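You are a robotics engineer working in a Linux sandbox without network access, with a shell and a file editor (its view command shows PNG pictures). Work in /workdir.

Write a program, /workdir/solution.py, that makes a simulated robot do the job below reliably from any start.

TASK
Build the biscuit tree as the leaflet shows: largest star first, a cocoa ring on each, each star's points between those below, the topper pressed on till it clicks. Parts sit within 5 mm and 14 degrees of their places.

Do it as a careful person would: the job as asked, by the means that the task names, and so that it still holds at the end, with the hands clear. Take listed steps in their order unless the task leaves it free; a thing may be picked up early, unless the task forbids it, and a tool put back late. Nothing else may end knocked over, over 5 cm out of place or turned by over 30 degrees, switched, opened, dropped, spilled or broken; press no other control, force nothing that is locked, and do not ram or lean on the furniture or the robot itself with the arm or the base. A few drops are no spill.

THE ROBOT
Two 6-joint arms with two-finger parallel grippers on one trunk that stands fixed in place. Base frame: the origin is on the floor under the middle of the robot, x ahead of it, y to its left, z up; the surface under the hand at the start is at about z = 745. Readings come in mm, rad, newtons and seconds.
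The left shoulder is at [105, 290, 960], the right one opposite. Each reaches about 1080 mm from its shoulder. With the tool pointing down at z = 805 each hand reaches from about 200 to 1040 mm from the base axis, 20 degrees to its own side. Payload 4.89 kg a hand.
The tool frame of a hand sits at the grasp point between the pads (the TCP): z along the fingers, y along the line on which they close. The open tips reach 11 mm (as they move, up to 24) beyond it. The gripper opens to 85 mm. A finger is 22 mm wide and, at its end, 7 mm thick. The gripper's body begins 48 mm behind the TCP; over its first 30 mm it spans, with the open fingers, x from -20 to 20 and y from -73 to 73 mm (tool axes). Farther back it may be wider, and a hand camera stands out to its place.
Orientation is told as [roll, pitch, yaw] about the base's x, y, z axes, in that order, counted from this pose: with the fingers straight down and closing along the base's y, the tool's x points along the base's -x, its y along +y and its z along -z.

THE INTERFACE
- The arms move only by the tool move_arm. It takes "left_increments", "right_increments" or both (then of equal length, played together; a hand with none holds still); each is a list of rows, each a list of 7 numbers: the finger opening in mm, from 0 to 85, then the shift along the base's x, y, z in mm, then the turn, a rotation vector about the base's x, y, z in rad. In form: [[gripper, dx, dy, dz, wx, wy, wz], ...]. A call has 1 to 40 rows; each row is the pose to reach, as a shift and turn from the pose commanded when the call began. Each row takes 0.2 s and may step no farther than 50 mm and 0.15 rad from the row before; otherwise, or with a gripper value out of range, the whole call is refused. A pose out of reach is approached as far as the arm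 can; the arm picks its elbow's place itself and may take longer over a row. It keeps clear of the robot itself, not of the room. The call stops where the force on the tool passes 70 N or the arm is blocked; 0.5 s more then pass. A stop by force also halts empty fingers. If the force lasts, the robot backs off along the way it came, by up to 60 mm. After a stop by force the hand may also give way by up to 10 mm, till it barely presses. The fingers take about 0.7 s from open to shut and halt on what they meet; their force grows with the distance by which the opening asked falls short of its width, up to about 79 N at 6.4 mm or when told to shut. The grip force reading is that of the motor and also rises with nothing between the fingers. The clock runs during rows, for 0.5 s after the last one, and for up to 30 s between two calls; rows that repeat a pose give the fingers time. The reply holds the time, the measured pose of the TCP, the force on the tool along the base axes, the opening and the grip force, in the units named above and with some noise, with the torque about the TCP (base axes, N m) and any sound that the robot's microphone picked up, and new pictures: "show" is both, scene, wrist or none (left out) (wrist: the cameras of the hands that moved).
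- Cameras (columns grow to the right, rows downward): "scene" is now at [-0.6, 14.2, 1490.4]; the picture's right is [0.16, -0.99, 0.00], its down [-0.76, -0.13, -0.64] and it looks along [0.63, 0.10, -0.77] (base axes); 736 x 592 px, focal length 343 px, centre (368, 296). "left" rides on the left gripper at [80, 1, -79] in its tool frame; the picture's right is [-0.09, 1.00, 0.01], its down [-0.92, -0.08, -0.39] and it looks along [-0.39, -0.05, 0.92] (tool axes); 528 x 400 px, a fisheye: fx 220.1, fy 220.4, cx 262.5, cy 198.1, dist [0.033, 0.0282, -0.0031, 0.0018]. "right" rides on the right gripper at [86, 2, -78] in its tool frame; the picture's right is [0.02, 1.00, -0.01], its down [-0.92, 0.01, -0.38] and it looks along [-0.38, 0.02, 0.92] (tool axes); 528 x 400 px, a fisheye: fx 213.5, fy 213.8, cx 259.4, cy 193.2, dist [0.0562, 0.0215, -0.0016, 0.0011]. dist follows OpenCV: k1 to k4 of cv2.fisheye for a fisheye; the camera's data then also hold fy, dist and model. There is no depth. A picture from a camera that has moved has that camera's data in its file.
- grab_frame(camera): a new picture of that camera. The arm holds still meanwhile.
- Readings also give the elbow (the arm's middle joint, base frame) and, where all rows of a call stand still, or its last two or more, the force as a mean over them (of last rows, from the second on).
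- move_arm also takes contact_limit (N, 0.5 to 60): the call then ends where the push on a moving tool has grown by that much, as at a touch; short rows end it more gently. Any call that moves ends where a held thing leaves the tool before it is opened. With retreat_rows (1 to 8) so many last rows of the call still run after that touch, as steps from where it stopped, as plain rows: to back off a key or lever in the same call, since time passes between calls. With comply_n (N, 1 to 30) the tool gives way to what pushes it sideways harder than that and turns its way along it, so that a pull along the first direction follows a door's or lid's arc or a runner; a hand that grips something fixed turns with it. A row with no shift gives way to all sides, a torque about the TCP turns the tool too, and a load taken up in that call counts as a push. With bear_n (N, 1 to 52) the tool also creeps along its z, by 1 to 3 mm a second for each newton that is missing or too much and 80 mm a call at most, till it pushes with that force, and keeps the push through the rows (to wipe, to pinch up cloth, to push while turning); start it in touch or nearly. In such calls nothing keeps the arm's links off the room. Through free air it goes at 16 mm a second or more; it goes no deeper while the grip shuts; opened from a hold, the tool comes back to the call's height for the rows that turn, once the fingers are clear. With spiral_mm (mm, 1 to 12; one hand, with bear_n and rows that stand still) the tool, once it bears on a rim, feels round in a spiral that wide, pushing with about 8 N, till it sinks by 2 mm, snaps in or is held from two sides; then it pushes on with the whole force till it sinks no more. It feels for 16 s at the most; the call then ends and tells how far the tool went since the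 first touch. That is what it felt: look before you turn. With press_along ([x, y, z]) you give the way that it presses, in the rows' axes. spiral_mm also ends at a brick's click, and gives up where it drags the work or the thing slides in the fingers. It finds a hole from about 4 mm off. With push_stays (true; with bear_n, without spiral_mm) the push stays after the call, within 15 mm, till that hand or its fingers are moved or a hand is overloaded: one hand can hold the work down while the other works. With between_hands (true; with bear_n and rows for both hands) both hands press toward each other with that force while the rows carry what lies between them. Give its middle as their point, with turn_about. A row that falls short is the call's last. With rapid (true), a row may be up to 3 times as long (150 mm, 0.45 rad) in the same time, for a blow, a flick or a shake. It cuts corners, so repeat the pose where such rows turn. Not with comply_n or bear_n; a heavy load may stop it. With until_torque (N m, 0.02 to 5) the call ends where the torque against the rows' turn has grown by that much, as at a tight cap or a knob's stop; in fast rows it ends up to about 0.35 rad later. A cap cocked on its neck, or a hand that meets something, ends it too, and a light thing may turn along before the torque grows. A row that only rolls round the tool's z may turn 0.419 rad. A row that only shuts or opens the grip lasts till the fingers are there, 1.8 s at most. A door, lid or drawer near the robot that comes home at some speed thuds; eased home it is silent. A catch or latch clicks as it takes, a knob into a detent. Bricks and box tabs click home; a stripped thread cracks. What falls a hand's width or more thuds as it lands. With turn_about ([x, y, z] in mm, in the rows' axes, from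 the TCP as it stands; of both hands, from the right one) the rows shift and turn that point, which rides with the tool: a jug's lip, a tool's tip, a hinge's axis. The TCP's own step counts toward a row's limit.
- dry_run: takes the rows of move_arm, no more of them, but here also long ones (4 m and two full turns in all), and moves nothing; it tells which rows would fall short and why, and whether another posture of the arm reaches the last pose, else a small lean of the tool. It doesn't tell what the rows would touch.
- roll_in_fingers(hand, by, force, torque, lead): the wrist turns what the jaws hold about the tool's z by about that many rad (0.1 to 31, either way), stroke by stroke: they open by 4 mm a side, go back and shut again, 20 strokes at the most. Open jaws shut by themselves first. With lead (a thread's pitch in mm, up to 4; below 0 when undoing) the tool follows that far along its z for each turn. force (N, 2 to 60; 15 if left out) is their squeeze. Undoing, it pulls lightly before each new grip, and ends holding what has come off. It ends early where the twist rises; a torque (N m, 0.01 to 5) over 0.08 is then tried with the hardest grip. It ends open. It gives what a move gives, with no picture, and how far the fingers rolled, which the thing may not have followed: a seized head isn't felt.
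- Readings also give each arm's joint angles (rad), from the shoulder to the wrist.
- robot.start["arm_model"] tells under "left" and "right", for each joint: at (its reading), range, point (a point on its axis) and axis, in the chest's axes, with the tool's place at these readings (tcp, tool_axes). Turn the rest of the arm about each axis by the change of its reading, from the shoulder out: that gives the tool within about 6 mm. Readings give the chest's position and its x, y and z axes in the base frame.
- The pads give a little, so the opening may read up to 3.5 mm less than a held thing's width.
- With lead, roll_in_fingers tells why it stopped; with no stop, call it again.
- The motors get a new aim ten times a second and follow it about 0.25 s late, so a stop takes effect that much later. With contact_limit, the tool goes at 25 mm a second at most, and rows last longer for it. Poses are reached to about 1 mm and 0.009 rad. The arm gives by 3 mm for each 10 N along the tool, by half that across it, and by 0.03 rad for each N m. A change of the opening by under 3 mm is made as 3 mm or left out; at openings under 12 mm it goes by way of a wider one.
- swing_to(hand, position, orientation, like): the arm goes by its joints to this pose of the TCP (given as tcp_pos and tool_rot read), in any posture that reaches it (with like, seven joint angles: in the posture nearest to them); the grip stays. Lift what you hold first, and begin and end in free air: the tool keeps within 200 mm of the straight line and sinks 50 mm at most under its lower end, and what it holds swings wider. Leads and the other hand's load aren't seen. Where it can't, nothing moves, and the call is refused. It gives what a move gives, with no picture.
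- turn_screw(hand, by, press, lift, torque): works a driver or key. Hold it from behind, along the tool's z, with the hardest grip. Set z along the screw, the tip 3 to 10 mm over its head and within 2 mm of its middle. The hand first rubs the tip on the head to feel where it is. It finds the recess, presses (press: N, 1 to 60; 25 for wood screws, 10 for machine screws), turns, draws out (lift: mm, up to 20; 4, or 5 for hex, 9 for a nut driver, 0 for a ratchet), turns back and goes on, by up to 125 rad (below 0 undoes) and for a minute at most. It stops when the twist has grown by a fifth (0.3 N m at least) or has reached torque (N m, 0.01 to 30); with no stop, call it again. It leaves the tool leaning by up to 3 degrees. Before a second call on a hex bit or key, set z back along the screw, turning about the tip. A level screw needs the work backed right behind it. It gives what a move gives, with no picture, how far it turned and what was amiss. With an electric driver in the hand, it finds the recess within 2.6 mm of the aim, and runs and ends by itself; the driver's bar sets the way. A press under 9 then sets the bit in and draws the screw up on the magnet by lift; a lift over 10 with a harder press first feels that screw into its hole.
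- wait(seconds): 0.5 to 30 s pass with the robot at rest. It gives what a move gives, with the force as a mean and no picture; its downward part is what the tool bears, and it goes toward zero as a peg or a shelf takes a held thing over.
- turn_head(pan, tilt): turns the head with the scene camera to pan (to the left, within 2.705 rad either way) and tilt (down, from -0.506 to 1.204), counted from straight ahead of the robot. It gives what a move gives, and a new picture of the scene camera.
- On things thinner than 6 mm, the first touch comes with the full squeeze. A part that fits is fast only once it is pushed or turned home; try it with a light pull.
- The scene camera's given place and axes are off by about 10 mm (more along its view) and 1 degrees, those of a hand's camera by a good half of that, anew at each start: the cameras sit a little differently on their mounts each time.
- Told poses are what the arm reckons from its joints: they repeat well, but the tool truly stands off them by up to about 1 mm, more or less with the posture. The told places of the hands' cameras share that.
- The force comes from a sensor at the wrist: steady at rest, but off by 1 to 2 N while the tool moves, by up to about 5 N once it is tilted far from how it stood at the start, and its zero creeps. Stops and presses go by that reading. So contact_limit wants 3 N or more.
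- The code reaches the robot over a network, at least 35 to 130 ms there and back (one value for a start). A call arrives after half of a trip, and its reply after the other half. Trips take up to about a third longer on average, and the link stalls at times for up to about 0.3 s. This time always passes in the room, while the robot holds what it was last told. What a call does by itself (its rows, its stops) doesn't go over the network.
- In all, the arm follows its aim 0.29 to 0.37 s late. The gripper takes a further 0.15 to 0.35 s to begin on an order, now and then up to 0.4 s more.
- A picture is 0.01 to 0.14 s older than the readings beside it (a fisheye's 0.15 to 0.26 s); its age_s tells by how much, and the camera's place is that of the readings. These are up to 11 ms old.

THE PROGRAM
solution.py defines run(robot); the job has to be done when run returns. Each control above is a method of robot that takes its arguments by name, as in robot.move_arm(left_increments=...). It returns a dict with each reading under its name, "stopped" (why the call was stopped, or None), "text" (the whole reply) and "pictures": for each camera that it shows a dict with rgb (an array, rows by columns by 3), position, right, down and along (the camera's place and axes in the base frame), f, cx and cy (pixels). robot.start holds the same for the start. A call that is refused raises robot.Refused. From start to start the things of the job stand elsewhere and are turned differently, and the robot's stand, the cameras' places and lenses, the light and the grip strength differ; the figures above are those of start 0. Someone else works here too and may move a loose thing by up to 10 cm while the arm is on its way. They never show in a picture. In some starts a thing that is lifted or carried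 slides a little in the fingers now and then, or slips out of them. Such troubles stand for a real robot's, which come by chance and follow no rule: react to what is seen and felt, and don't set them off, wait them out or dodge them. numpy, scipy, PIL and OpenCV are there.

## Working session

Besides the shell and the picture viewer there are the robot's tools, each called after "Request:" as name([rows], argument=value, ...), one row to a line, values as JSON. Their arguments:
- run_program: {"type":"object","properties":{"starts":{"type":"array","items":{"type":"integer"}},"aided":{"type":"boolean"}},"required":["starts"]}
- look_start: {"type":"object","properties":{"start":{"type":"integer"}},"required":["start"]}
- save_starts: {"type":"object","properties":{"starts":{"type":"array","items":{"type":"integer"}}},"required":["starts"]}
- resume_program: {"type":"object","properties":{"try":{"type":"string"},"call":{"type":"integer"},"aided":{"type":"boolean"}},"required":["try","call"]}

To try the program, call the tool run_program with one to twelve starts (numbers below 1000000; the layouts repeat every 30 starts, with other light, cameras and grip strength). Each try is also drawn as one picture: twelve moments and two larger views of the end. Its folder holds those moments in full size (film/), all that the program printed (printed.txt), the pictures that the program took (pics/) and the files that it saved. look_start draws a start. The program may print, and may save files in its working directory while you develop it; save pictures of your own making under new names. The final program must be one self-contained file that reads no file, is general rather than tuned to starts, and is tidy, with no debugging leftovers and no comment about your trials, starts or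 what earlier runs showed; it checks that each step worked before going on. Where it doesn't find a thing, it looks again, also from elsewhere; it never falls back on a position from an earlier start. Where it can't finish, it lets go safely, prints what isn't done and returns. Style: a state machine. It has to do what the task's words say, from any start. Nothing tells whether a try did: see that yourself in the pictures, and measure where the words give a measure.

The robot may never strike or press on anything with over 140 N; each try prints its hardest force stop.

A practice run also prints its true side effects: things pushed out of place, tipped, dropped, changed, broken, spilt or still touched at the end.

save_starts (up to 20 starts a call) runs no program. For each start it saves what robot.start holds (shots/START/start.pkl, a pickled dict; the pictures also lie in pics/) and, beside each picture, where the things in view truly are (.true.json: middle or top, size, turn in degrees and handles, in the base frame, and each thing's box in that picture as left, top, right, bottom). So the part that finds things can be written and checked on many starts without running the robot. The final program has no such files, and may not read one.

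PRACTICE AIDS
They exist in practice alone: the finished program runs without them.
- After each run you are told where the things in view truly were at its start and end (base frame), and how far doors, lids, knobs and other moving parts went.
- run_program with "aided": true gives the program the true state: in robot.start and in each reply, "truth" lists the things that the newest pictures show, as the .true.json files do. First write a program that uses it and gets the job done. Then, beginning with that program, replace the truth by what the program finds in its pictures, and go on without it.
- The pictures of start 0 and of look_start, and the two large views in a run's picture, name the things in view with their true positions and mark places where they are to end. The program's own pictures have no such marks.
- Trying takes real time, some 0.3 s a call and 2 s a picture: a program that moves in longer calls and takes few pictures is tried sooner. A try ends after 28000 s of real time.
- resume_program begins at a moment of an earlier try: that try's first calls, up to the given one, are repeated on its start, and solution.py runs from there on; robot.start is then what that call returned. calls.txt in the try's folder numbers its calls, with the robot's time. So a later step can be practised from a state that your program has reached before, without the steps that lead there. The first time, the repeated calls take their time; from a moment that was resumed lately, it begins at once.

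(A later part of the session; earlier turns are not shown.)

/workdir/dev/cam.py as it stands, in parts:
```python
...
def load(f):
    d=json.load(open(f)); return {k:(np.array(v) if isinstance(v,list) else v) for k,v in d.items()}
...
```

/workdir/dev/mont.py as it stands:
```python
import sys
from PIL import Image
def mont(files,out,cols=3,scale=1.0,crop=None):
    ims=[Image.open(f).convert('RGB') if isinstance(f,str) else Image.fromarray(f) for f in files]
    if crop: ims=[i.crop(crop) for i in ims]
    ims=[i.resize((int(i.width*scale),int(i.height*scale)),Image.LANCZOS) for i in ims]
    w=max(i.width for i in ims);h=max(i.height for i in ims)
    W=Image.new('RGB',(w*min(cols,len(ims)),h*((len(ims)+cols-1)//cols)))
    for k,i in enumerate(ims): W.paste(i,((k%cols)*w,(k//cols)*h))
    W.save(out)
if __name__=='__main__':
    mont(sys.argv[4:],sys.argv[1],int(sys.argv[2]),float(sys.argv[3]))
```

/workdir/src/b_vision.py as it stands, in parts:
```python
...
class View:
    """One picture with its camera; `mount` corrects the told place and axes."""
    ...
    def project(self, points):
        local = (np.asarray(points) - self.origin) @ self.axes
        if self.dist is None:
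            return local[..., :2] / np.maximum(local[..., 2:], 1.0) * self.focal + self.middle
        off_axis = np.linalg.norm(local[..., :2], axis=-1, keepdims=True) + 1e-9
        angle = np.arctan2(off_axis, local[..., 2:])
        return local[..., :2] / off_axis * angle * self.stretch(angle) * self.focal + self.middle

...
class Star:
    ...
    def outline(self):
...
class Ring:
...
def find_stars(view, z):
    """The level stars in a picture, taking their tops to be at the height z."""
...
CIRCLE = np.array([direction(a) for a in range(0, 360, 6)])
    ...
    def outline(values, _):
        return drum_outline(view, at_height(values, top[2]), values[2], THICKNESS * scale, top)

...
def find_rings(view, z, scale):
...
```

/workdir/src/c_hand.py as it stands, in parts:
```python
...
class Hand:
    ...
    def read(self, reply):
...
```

```bash
cd /workdir && for s in 0 2 4 8; do echo == $s; cat runs/011_start$s/out.txt | cut -c1-220; cat runs/011_start$s/printed.txt; done; python3 - <<'E'
import pickle,numpy as np
np.set_printoptions(suppress=True,precision=2,linewidth=200)
d=pickle.load(open('runs/011_start0/log.pkl','rb'))
print(np.array(d['err'])[:22])
for s in (0,2,4,8):
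    d=pickle.load(open(f'runs/011_start{s}/log.pkl','rb')); print(d['log'][0]['truth'][:2])
E
```

```text
== 0
   9.5 #5 left 8 [485.78 470.59 792.  ]
  24.1 #14    go error left [ 30.71 -13.12   7.4 ] [-1.6  0.2 -0.2]
  24.1 #15 [ -3.2   -0.18 -10.64] [-0.58 -0.09 -0.28] 790.4 0.05 [5, 6, 5, 6, 6, 6, 6] 2.07
  24.1 #15 [ -3.17  -0.25 -10.59] [-0.59 -0.1  -0.27] 790.31 0.05 [5, 6, 5, 6, 6, 6, 6] 1.83
  34.6 #18 disc [565.88 148.8  763.31]
  38.0 #20 disc [565.64 149.01 763.31]
  40.5 #22 disc [568.08 146.74 763.31]
  49.0 #26    !! move_arm stopped in row 15 (left hand): the force on the tool changed by as much as was asked; the commanded pose now lies on the row's line, as far along as the tool got []
  49.0 #26    go error left [-0.05  0.08  6.63] [-1.3 -0.3  0.5]
  49.0 #26 touch 45 762.98 [-1.3 -0.3  0.5]
  57.1 #30    !! move_arm stopped in row 13 (left hand): the force on the tool changed by as much as was asked; the commanded pose now lies on the row's line, as far along as the tool got []
  57.1 #30    go error left [0.22 0.03 8.03] [-1.2  0.1  0.1]
  57.1 #30 touch 110 744.4 [-1.2  0.1  0.1]
  65.9 #35 right 8 [ 550.77 -168.33  792.  ]
  79.0 #42    go error right [ 3.08 -2.97  1.7 ] [0.3 0.5 0.3]
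  81.6 #45 [ -1.71   5.27 -14.51] [ 0.18 -0.97 -0.1 ] 790.81 0.07 [5, 6, 6, 6, 3, 4, 6, 5] 2.84
  81.6 #45 [ -1.66   5.23 -14.54] [ 0.17 -0.97 -0.09] 790.71 0.07 [5, 6, 6, 6, 4, 6, 6, 3, 2, 5] 2.67
  81.6 #45 yellow []
  93.3 #48 disc [566.17 148.08 763.71]
  96.9 #50 disc [565.95 147.63 763.71]
  99.3 #52 disc [565.75 147.82 763.71]
 108.0 #56    !! move_arm stopped in row 15 (right hand): the force on the tool changed by as much as was asked; the commanded pose now lies on the row's line, as far along as the tool got []
 108.0 #56    go error right [0.32 0.46 6.42] [2.4 0.4 0.4]
 108.0 #56 touch 45 763.17 [2.4 0.4 0.4]
 116.2 #60    !! move_arm stopped in row 14 (right hand): the force on the tool changed by as much as was asked; the commanded pose now lies on the row's line, as far along as the tool got []
 116.2 #60    go error right [-0.24 -0.26  7.32] [2.1 0.2 0.8]
 116.2 #60 touch 110 744.03 [2.1 0.2 0.8]
== 2
   9.3 #5 left 7 [511.41 422.81 792.  ]
  24.4 #14    go error left [ 24.73 -12.88   6.9 ] [-1.5  0.6 -0.2]
  24.4 #15 [-1.46  3.34  0.69] [-0.9  -0.11  0.05] 801.33 0.06 [4, 6, 2, 6, 2, 3, 3] 2.22
  24.4 #15 [-1.53  3.36  0.6 ] [-0.89 -0.09  0.05] 801.48 0.06 [4, 6, 2, 6, 6, 6, 2] 1.84
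  35.0 #18 disc [638.34  65.01 774.48]
  38.7 #20 disc [637.35  64.7  774.48]
  41.2 #22 disc None
  49.9 #26    !! move_arm stopped in row 15 (left hand): the force on the tool changed by as much as was asked; the commanded pose now lies on the row's line, as far along as the tool got []
  49.9 #26    go error left [ 0.36 -0.13  5.25] [ 0.3 -0.2  2.4]
  49.9 #26 touch 45 772.8 [ 0.3 -0.2  2.4]
  58.4 #30    !! move_arm stopped in row 16 (left hand): the force on the tool changed by as much as was asked; the commanded pose now lies on the row's line, as far along as the tool got []
  58.4 #30    go error left [-0.12  0.55  5.85] [-0.8 -0.1  2.3]
  58.4 #30 touch 110 753.3 [-0.8 -0.1  2.3]
  67.1 #35 right 9 [ 626.95 -255.6   792.  ]
  83.4 #45 [ 0.15 -3.29 -5.18] [ 0.07 -0.06 -0.09] 801.65 0.05 [5, 6, 4, 6, 6, 5, 6, 6, 4, 3] 2.87
  83.4 #45 [ 0.16 -3.29 -5.14] [ 0.07 -0.06 -0.08] 801.7 0.06 [5, 6, 4, 6, 6, 5, 6, 6, 4, 3] 2.59
  83.4 #45 yellow []
  94.8 #48 disc [639.47  64.27 774.7 ]
  98.5 #50 disc [638.96  64.64 774.7 ]
 100.9 #52 disc [638.65  63.4  774.7 ]
 109.7 #56    !! move_arm stopped in row 16 (right hand): the force on the tool changed by as much as was asked; the commanded pose now lies on the row's line, as far along as the tool got []
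 109.7 #56    go error right [ 0.05 -0.4   5.84] [-1.3  1.3  1.1]
 109.7 #56 touch 45 773.58 [-1.3  1.3  1.1]
 118.1 #60    !! move_arm stopped in row 15 (right hand): the force on the tool changed by as much as was asked; the commanded pose now lies on the row's line, as far along as the tool got []
 118.1 #60    go error right [0.12 0.38 6.24] [-1.3  1.1  1.9]
 118.1 #60 touch 110 753.96 [-1.3  1.1  1.9]
== 4
   9.7 #5 left 5 [526.2  298.29 792.  ]
  23.1 #12    go error left [-0.11  2.51  0.4 ] [-0.8 -0.2  0.4]
  24.7 #14    go error left [ 17.29 -12.07   4.7 ] [-0.8  0.   0.7]
  24.7 #15 [ 3.22 -0.15  0.57] [0.07 0.07 0.52] 800.45 0.09 [5, 6, 4, 3, 2] 1.85
  24.7 #15 [ 3.21 -0.16  0.6 ] [0.07 0.07 0.53] 800.47 0.1 [5, 6, 4, 3, 2] 1.66
  34.5 #18 disc [620.   -10.96 773.47]
  38.1 #20 disc [619.3  -10.44 773.47]
  40.6 #22 disc None
  49.1 #26    !! move_arm stopped in row 14 (left hand): the force on the tool changed by as much as was asked; the commanded pose now lies on the row's line, as far along as the tool got []
  49.1 #26    go error left [0.26 0.28 6.36] [-1.4 -0.9  0.4]
  49.1 #26 touch 45 772.85 [-1.4 -0.9  0.4]
  57.3 #30    !! move_arm stopped in row 14 (left hand): the force on the tool changed by as much as was asked; the commanded pose now lies on the row's line, as far along as the tool got []
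  57.3 #30    go error left [0.21 0.15 7.36] [-0.9 -1.   0.3]
  57.3 #30 touch 110 753.79 [-0.9 -1.   0.3]
  65.5 #35 right 8 [ 547.72 -262.58  792.  ]
  78.3 #42    go error right [ 1.   -3.22  0.3 ] [0.9 0.1 0.9]
  80.1 #44    go error right [10.18  7.77  3.7 ] [0.8 0.4 0.2]
  80.1 #45 [ 4.19 -0.89  3.53] [ 0.32  0.18 -0.58] 800.68 0.09 [5, 5, 6, 6, 3, 6, 5, 5, 3] 2.66
  80.1 #45 [ 4.15 -0.85  3.53] [ 0.32  0.19 -0.58] 800.79 0.08 [5, 5, 6, 6, 3, 6, 6, 5, 3] 2.47
  80.1 #45 yellow []
  91.2 #48 disc [620.82 -11.76 773.79]
  94.9 #50 disc [620.17 -12.06 773.79]
  97.3 #52 disc [619.89 -12.58 773.79]
 106.5 #56    !! move_arm stopped in row 16 (right hand): the force on the tool changed by as much as was asked; the commanded pose now lies on the row's line, as far along as the tool got []
 106.5 #56    go error right [ 0.35 -0.64  5.85] [1.5 0.5 0.8]
 106.5 #56 touch 45 772.61 [1.5 0.5 0.8]
 111.3 #59    go error right [-0.16  0.31  1.85] [0.6 0.4 5.5]
 113.1 #60    !! move_arm stopped in row 7 (right hand): the force on the tool changed by as much as was asked; the commanded pose now lies on the row's line, as far along as the tool got []
 113.1 #60    go error right [-0.06  0.11 16.05] [1.2 0.6 2.1]
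 113.1 #60 touch 110 762.84 [1.2 0.6 2.1]
== 8
   9.9 #5 left 8 [400.63 449.37 792.  ]
  22.6 #12    go error left [3.54 6.91 4.8 ] [ 0.1  0.7 -0.1]
  23.8 #14    go error left [45.   -7.41 14.8 ] [0.1 0.9 0. ]
  23.8 #15 [-0.47 -1.85  4.97] [-0.23  0.38 -0.02] 784.8 0.06 [6, 6, 5, 6, 6, 6, 6, 4] 1.95
  23.8 #15 [-0.49 -1.9   4.96] [-0.24  0.38 -0.03] 784.77 0.07 [6, 6, 5, 6, 6, 6, 6, 4] 1.85
  34.0 #18 disc [509.4  159.08 757.77]
  37.8 #19    go error left [1.27 2.97 0.43] [-0.7  0.8  0.5]
  37.8 #20 disc [509.   158.38 757.77]
  39.3 #21    go error left [ 10.97 -37.78  88.33] [-0.8  0.3  1.2]
  39.3 #22 disc [508.91 158.1  757.77]
  48.4 #26    !! move_arm stopped in row 15 (left hand): the force on the tool changed by as much as was asked; the commanded pose now lies on the row's line, as far along as the tool got []
  48.4 #26    go error left [ 0.2  -0.31  6.17] [-0.2  0.   1.6]
  48.4 #26 touch 45 756.91 [-0.2  0.   1.6]
  51.1 #28    go error left [ 14.56 -12.91   8.77] [-0.6  0.7  0.9]
  52.1 #29    go error left [ 14.46 -13.01  41.87] [-0.6  0.4  1.2]
  54.3 #30    go error left [ 14.36 -13.11  53.87] [-0.7  0.4  1.4]
  54.3 #30 touch 110 784.61 [-0.7  0.4  1.4]
  55.2 #31    go error left [ 14.36 -13.11  -3.13] [-0.7  0.3  1.2]
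  57.9 #33    go error left [   0.     0.  -190.4] [-0.9  0.3  1.4]
  58.9 #34    go error left [ -42.1  -263.28 -230.4 ] [-0.6  0.2  1.2]
  58.9 #35 right 10 [ 484.15 -145.63  792.  ]
  71.6 #42    go error right [ 6.54 -5.19  4.5 ] [ 1.  -0.2 -1.8]
  73.4 #44    go error right [10.55  8.81  4.4 ] [ 2.2  0.3 -2.2]
  73.4 #45 [ 1.77 -1.26 -9.85] [-0.12 -0.77  0.21] 784.19 0.1 [6, 5, 4, 6, 6, 6, 6, 4, 3, 2] 3.21
  73.4 #45 [ 1.84 -1.32 -9.97] [-0.14 -0.77  0.17] 784.15 0.09 [6, 5, 4, 6, 6, 4, 6, 6, 5, 3] 3.03
  73.4 #45 yellow []
  86.1 #48 disc [509.49 158.4  757.15]
  89.6 #50 disc [508.87 158.41 757.15]
  92.1 #52 disc None
 100.8 #56    !! move_arm stopped in row 15 (right hand): the force on the tool changed by as much as was asked; the commanded pose now lies on the row's line, as far along as the tool got []
 100.8 #56    go error right [ 0.22 -0.02  5.68] [ 1.3 -0.5  0.1]
 100.8 #56 touch 45 755.83 [ 1.3 -0.5  0.1]
 109.1 #60    !! move_arm stopped in row 15 (right hand): the force on the tool changed by as much as was asked; the commanded pose now lies on the row's line, as far along as the tool got []
 109.1 #60    go error right [0.22 0.09 6.68] [ 1.6 -1.1  0.4]
 109.1 #60 touch 110 736.88 [ 1.6 -1.1  0.4]
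[[ 44.1    0.5    0.    -0.5    0.     0.     0.  ]
 [ 50.4   -0.42  -0.03   0.3    0.01  -0.13  -0.13]
 [ 17.4   -0.1   -0.1    0.4   -0.11  -0.    -0.  ]
 [109.07  -0.12   0.37  -0.2    0.05  -0.13   0.08]
 [146.     0.16   0.2    0.    -0.02   0.24   0.07]
 [ 84.23  -0.01   0.33  -0.4   -0.04  -0.26   0.05]
 [ 62.88  -0.62  -0.57   0.6   -0.08   0.29   0.22]
 [ 57.31  -0.11   0.39  -0.1    0.18  -0.07  -0.36]
 [ 44.69  30.71 -13.12   7.4   -2.27  23.92  11.25]
 [ 70.91  -0.4    0.3    0.09   0.25   0.05   0.1 ]
 [263.66  -0.02   0.24  -0.11   0.     0.     0.09]
 [ 73.16   0.47   0.12   0.09  -0.14   0.24  -0.3 ]
 [152.86   0.06  -0.12  -0.11   0.3   -0.27  -0.13]
 [ 67.61   0.15  -0.62  -0.27  -0.09   0.09   0.17]
 [ 32.73  -1.15   0.68   0.33  -0.2    0.04   0.08]
 [ 14.39  -0.05   0.08   6.63  -0.14  -0.02   0.1 ]
 [ 50.37   0.25  -0.02   0.13   0.23  -0.07  -0.38]
 [ 71.81  -0.08  -0.77   0.23   0.27  -0.03   0.13]
 [ 33.24  -0.38   0.33   0.03  -0.26  -0.14   0.04]
 [ 14.04   0.22   0.03   8.03  -0.26  -0.14   0.04]
 [ 48.97  -0.38   0.23   0.03   0.27  -0.03   0.13]
 [181.6   -0.1    0.    -0.1    0.08   0.08  -0.02]]
[{'name': 'iced star biscuit', 'centre': [623.0, 549.0, 787.0], 'size': [91.0, 105.0, 9.0], 'yaw': -12.0, 'tilt': 0, 'foot_top_z': [783.0, 791.0]}, {'name': 'cocoa ring biscuit', 'centre': [398.0, 566.0, 787.0], 'size': [27.0, 27.0, 9.0], 'yaw': -83.0, 'tilt': 0, 'foot_top_z': [783.0, 791.0]}]
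[{'name': 'iced star biscuit', 'centre': [538.0, 336.0, 798.0], 'size': [95.0, 109.0, 9.0], 'yaw': -29.0, 'tilt': 0, 'foot_top_z': [793.0, 802.0]}, {'name': 'cocoa ring biscuit', 'centre': [413.0, 503.0, 798.0], 'size': [28.0, 28.0, 9.0], 'yaw': 155.0, 'tilt': 0, 'foot_top_z': [793.0, 802.0]}]
[{'name': 'iced star biscuit', 'centre': [516.0, 198.0, 797.0], 'size': [93.0, 107.0, 9.0], 'yaw': 31.0, 'tilt': 0, 'foot_top_z': [792.0, 801.0]}, {'name': 'cocoa ring biscuit', 'centre': [408.0, 371.0, 797.0], 'size': [28.0, 28.0, 9.0], 'yaw': -87.0, 'tilt': 0, 'foot_top_z': [792.0, 801.0]}]
[{'name': 'iced star biscuit', 'centre': [416.0, 381.0, 781.0], 'size': [92.0, 107.0, 9.0], 'yaw': 9.0, 'tilt': 0, 'foot_top_z': [776.0, 785.0]}, {'name': 'cocoa ring biscuit', 'centre': [318.0, 558.0, 781.0], 'size': [27.0, 27.0, 9.0], 'yaw': -89.0, 'tilt': 0, 'foot_top_z': [776.0, 785.0]}]
```

```bash
cd /workdir && sed -n 12,35p runs/011_start8/calls.txt | cut -c1-330; python3 - <<'E'
import pickle
d=pickle.load(open('shots/8/start.pkl','rb'))
print(d.keys()); print(d['arm_model'])
E
```

```text
12 22.6 s move_arm
13 22.6 s grab_frame
14 23.8 s move_arm
15 23.9 s grab_frame
16 29.2 s move_arm
17 34.0 s move_arm
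18 34.0 s grab_frame
19 37.8 s move_arm
20 37.9 s grab_frame
21 39.3 s move_arm
22 39.4 s grab_frame
23 41.2 s move_arm
24 43.2 s move_arm
25 44.8 s move_arm
26 48.4 s move_arm
27 50.0 s move_arm
28 51.1 s move_arm
29 52.1 s move_arm
30 54.3 s move_arm
31 55.2 s move_arm
32 57.0 s move_arm
33 57.9 s move_arm
34 58.9 s move_arm
35 59.0 s grab_frame
dict_keys(['stopped', 'text', 'clock', 'left_tcp_pos', 'left_tool_rot', 'left_wrist_force', 'left_ft_torque', 'left_finger_gap', 'left_grasp_force', 'left_joint angles', 'left_elbow', 'right_tcp_pos', 'right_tool_rot', 'right_wrist_force', 'right_ft_torque', 'right_finger_gap', 'right_grasp_force', 'right_joint angles', 'right_elbow', 'chest position', 'chest axes', 'head pan, tilt', 'pictures', 'arm_model'])
{'left': {'at': [-0.25168, 0.27402, 0.0, 1.65335, 1.92719, 1.57062, -0.2508], 'range': [[-2.96706, 2.96706], [-1.65806, 1.95477], [0.0, 0.0], [0.03491, 2.86234], [-1.15192, 4.76475], [-2.96706, 2.96706], [-3.05433, 3.05433]], 'point': [[60.0, 420.0, 0.0], [94.4, 286.3, 0.0], [94.4, 286.3, 0.0], [173.1, 441.9, 409.2], [528.9, 533.3, 272.4], [560.5, 410.3, 272.4], [657.4, 435.2, 172.4]], 'axis': [[0.0, 0.0, -1.0], [-0.249, 0.9685, 0.0], [0.0, 0.0, 0.0], [-0.249, 0.9685, 0.0], [0.249, -0.9685, 0.0], [0.9685, 0.249, -0.0001], [0.0001, 0.0002, 1.0]], 'slides': [False, False, False, False, False, False, False], 'tcp': [657.3, 435.2, 30.3], 'tool_axes': [[-1.0, -0.0009, 0.0001], [-0.0009, 1.0, -0.0002], [-0.0001, -0.0002, -1.0]]}, 'right': {'at': [0.36425, 0.23579, 0.0, 1.57882, 1.8127, 1.56905, 0.36285], 'range': [[-2.96706, 2.96706], [-1.65806, 1.95477], [0.0, 0.0], [0.03491, 2.86234], [-1.15192, 4.76475], [-2.96706, 2.96706], [-3.05433, 3.05433]], 'point': [[60.0, -420.0, 0.0], [10.8, -291.1, 0.0], [10.8, -291.1, 0.0], [150.3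, -378.1, 413.2], [505.7, -242.6, 318.6], [460.5, -123.9, 318.6], [553.7, -88.2, 218.4]], 'axis': [[0.0, 0.0, 1.0], [-0.3563, 0.9344, 0.0], [0.0, 0.0, 0.0], [-0.3563, 0.9344, 0.0], [0.3563, -0.9344, 0.0], [-0.9344, -0.3563, 0.0019], [-0.0024, 0.001, -1.0]], 'slides': [False, False, False, False, False, False, False], 'tcp': [553.3, -88.0, 76.4], 'tool_axes': [[-1.0, -0.0014, 0.0024], [-0.0014, 1.0, 0.001], [-0.0024, 0.001, -1.0]]}}
```

View /workdir/runs/011_start8/film.png

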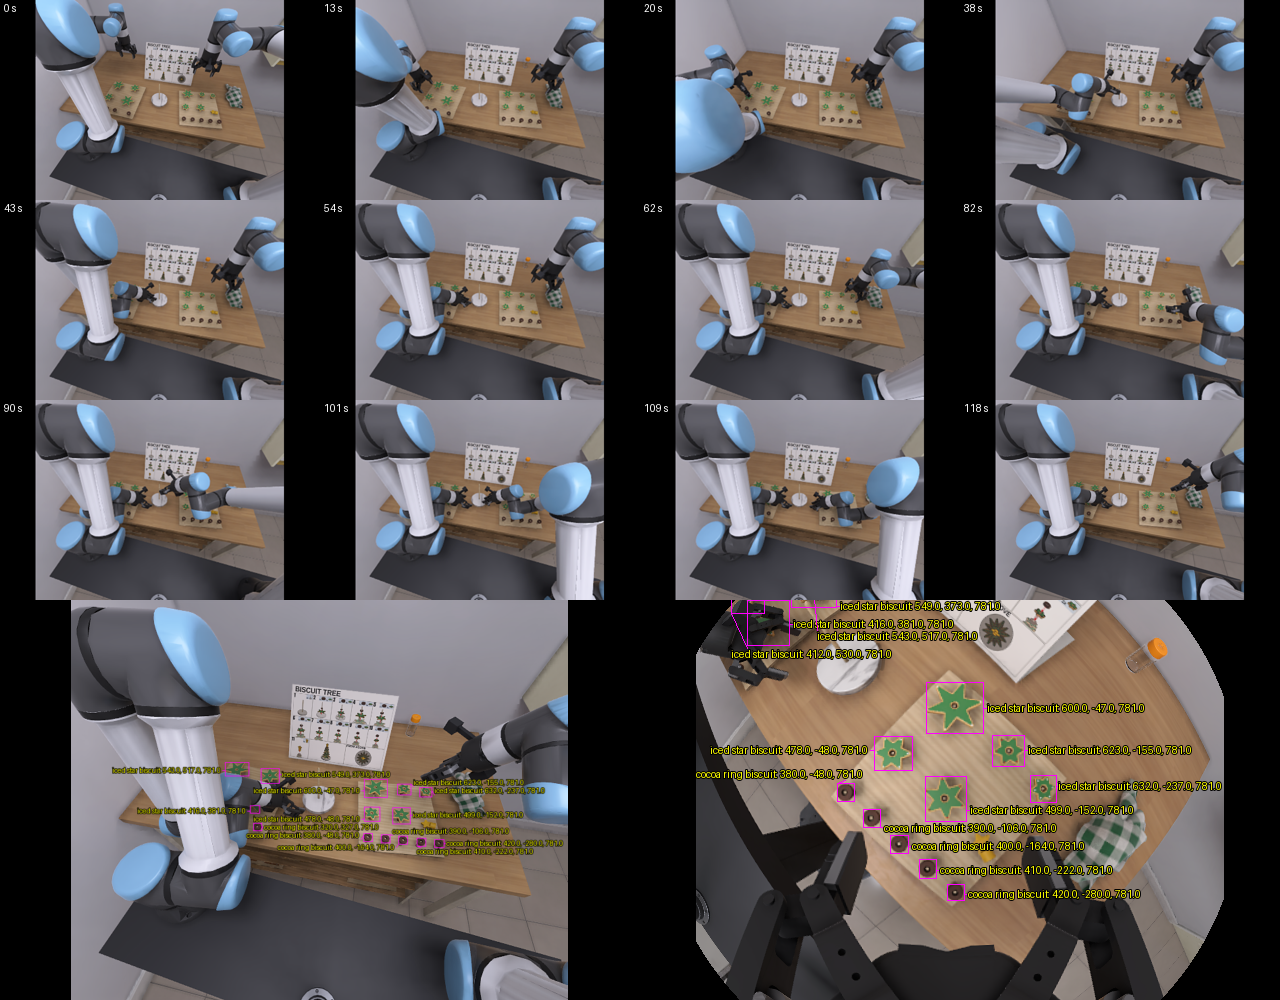

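```bash
cd /workdir && python3 - <<'E'
import sys; sys.path.insert(0,'dev')
from mont import mont
mont([f'shots/{s}/pics/000_scene.png' for s in range(12)],'v/m1.png',3,1.0,(70,130,670,450))
E
```

```text
(no output)
```

View /workdir/v/m1.png

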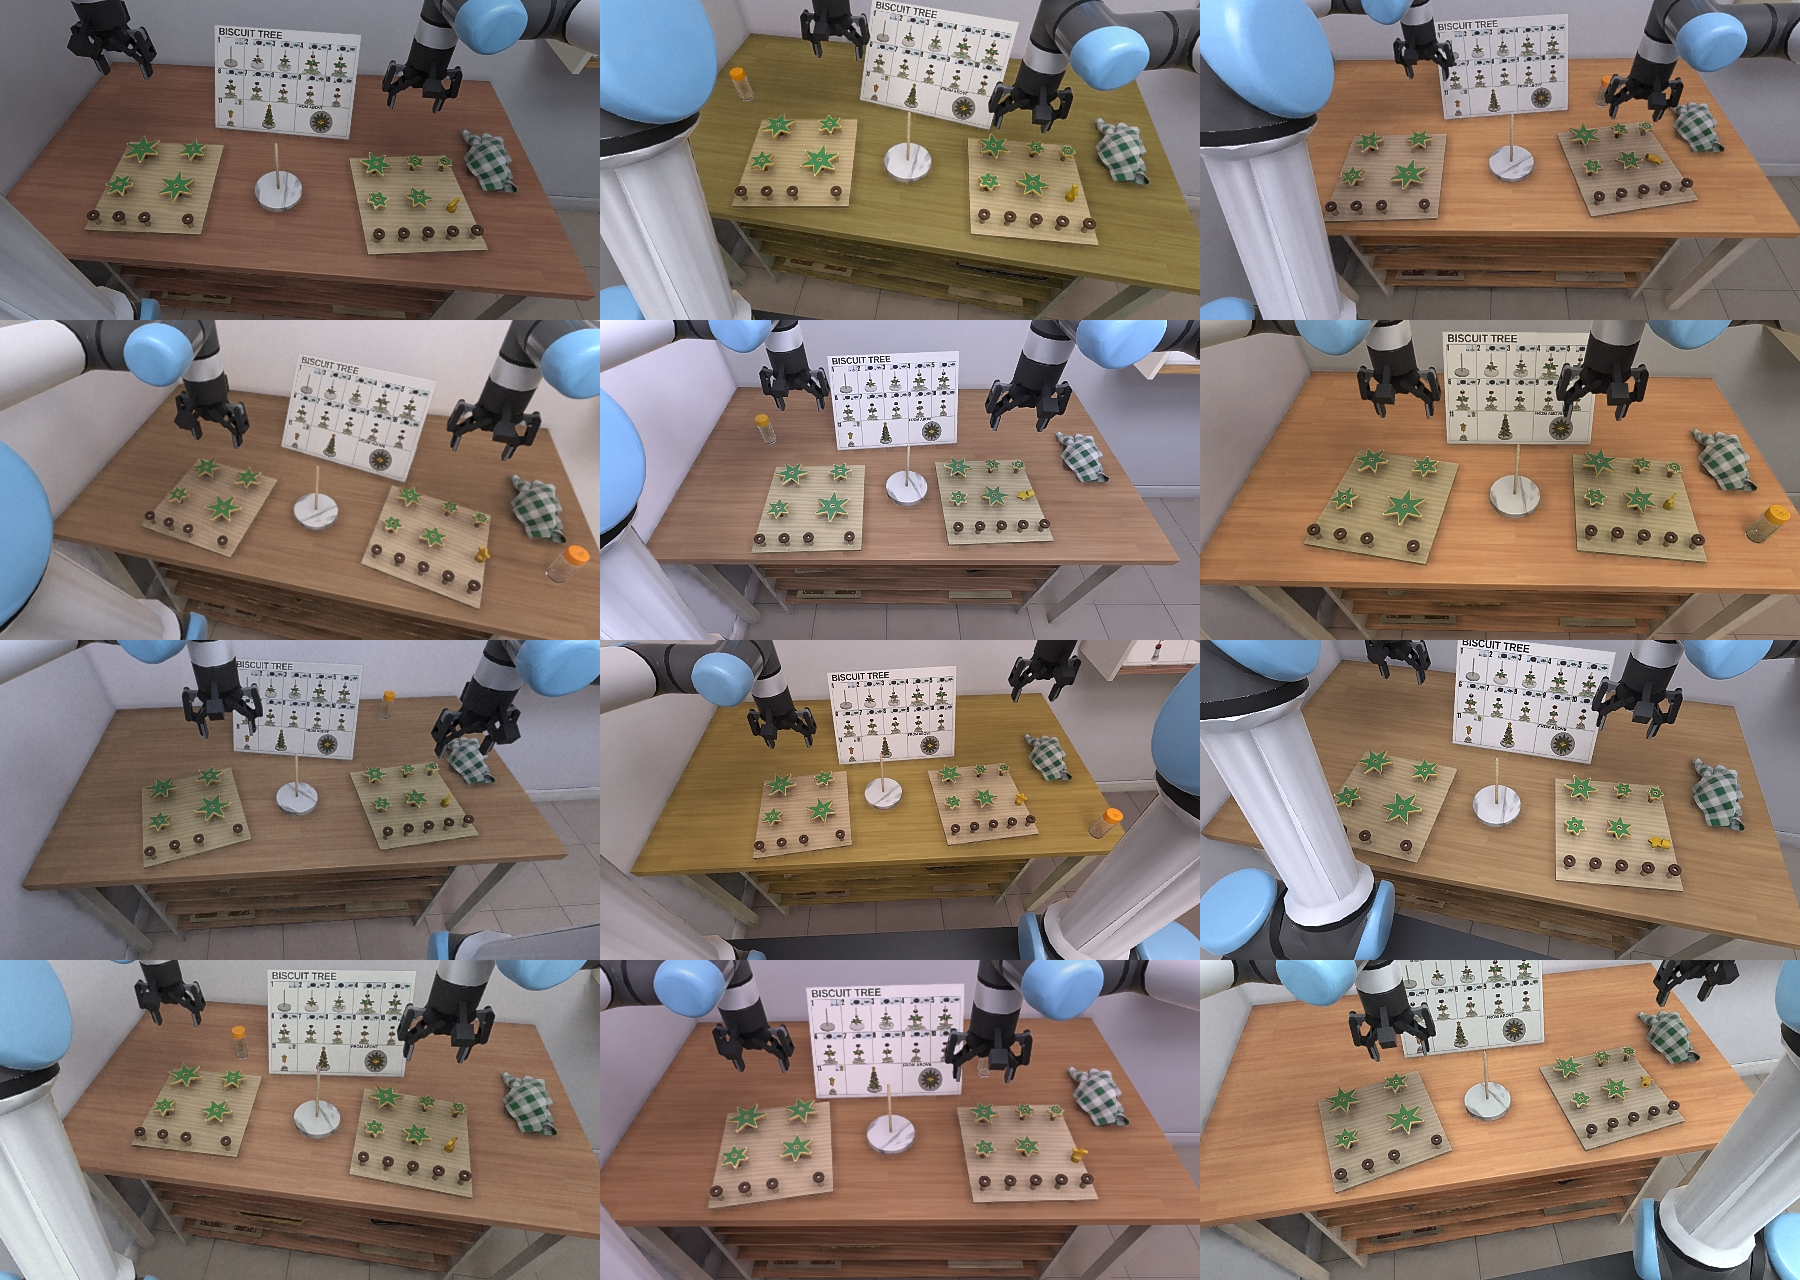

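```bash
cd /workdir && cat > dev/lib.py <<'E'
import sys,pickle,json,time,glob,os
from PIL import Image
exec(''.join(open(f).read() for f in sorted(glob.glob('/workdir/src/*.py'))))
np.set_printoptions(suppress=True,precision=2,linewidth=200)
sys.path.insert(0,'/workdir/dev')
from mont import mont
def load(run):
    d=pickle.load(open(f'/workdir/runs/{run}/log.pkl','rb'))
    files=sorted(glob.glob(f'/workdir/runs/{run}/pics/*.png'),key=lambda f:int(os.path.basename(f).split('_')[0]))
    byn={int(os.path.basename(f).split('_')[0]):f for f in files}
    for l in d['log']: l['file']=byn.get(l['n'])
    d['by']={l['n']:l for l in d['log']}
    return d
def view(d,l):
    if isinstance(l,int): l=d['by'][l]
    m=d[l['side']][0] if l['side'] in d else l['mount']
    return View(dict(l['cam'],rgb=np.array(Image.open(l['file']).convert('RGB'))),m)
def draw(v,sets,k=2,crop=None):
    im=cv2.resize(v.rgb,None,fx=k,fy=k,interpolation=cv2.INTER_CUBIC)
    for pts,col in sets:
        for p in v.project(np.atleast_2d(pts)): cv2.circle(im,(int((p[0]+.5)*k),int((p[1]+.5)*k)),1,col,-1)
    if crop is not None:
        c,r=crop; p=(v.project(c)*k).astype(int); im=cv2.getRectSubPix(im,(2*r*k,2*r*k),(float(p[0]),float(p[1])))
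    return im
E
python3 - <<'E'
exec(open('/workdir/dev/lib.py').read())
ims=[]
for run,ns in [('011_start4',[5,7,9,11,22,39]),('011_start2',[7,22,39])]:
    d=load(run)
    for n in ns:
        v=view(d,n); z=d[d['by'][n]['side']][1]
        S=[(s.outline()[0],(255,0,0)) for s in find_stars(v,z)]+[(r.top+13*CIRCLE[::3],(0,255,255)) for r in find_rings(v,z,1.0)]
        ims.append(draw(v,S,1))
mont(ims,'v/m1.png',3,1.0)
E
```

```text
Traceback (most recent call last):
AttributeError: 'NoneType' object has no attribute 'seek'

During handling of the above exception, another exception occurred:

Traceback (most recent call last):
  File "<stdin>", line 6, in <module>
  File "<string>", line 17, in view
AttributeError: 'NoneType' object has no attribute 'read'
```

View /workdir/v/m1.png

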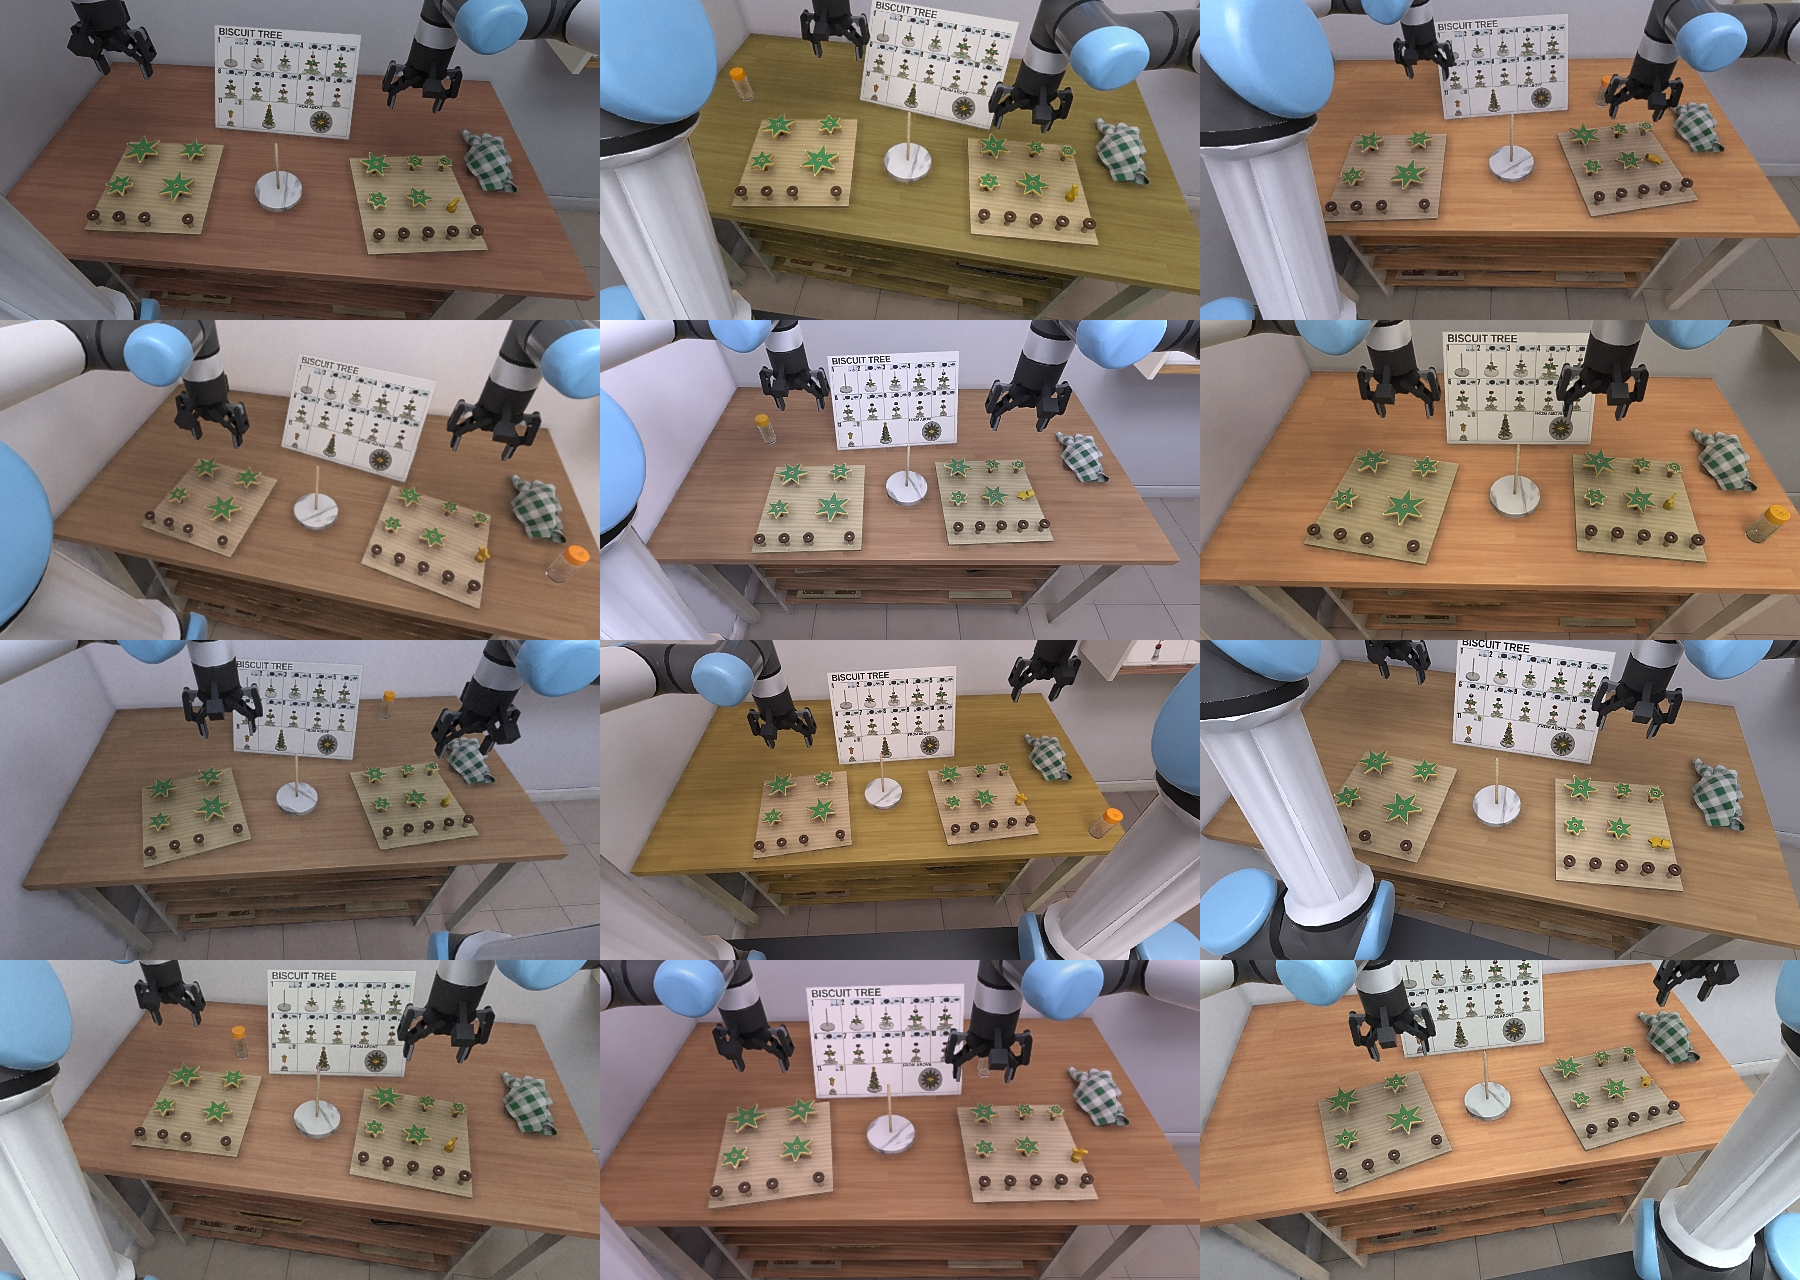

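```bash
cd /workdir && ls runs/011_start4/pics/*.png | xargs -n1 basename | tr '\n' ' '; python3 -c "
import pickle;print([l['n'] for l in pickle.load(open('runs/011_start4/log.pkl','rb'))['log']])"
```

```text
000_left.png 000_right.png 000_scene.png 006_left.png 009_left.png 011_left.png 014_left.png 016_left.png 018_left.png 023_left.png 026_left.png 028_left.png 045_right.png 048_right.png 050_right.png 053_right.png 055_right.png 057_right.png 061_right.png 064_right.png 066_right.png [5, 7, 9, 11, 13, 15, 18, 20, 22, 35, 37, 39, 41, 43, 45, 48, 50, 52]
```

```bash
cd /workdir && python3 - <<'E'
import re
s=open('dev/lib.py').read()
s=s.replace("""    byn={int(os.path.basename(f).split('_')[0]):f for f in files}
    for l in d['log']: l['file']=byn.get(l['n'])
""","""    files=[f for f in files if not os.path.basename(f).startswith('000_') and 'scene' not in f]
    pos={f:json.load(open(f[:-3]+'json'))['position'] for f in files}
    for l in d['log']:
        l['file']=next((f for f in files if np.allclose(pos[f],l['cam']['position'],atol=0.06)),None)
        if l['file']: files=files[files.index(l['file'])+1:]
""")
open('dev/lib.py','w').write(s)
E
cat > dev/t2.py <<'E'
exec(open('/workdir/dev/lib.py').read())
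ims=[]
for run,ns in [('011_start4',[5,7,9,22]),('011_start2',[7,22])]:
    d=load(run)
    for n in ns:
        v=view(d,n); z=d[d['by'][n]['side']][1]
        S=[(s.outline()[0],(255,0,0)) for s in find_stars(v,z)]+[(r.top+13*CIRCLE[::3],(0,255,255)) for r in find_rings(v,z,1.0)]
        ims.append(draw(v,S,1))
mont(ims,'v/m2.png',3,1.0)
E
python3 dev/t2.py
```

```text
(no output)
```

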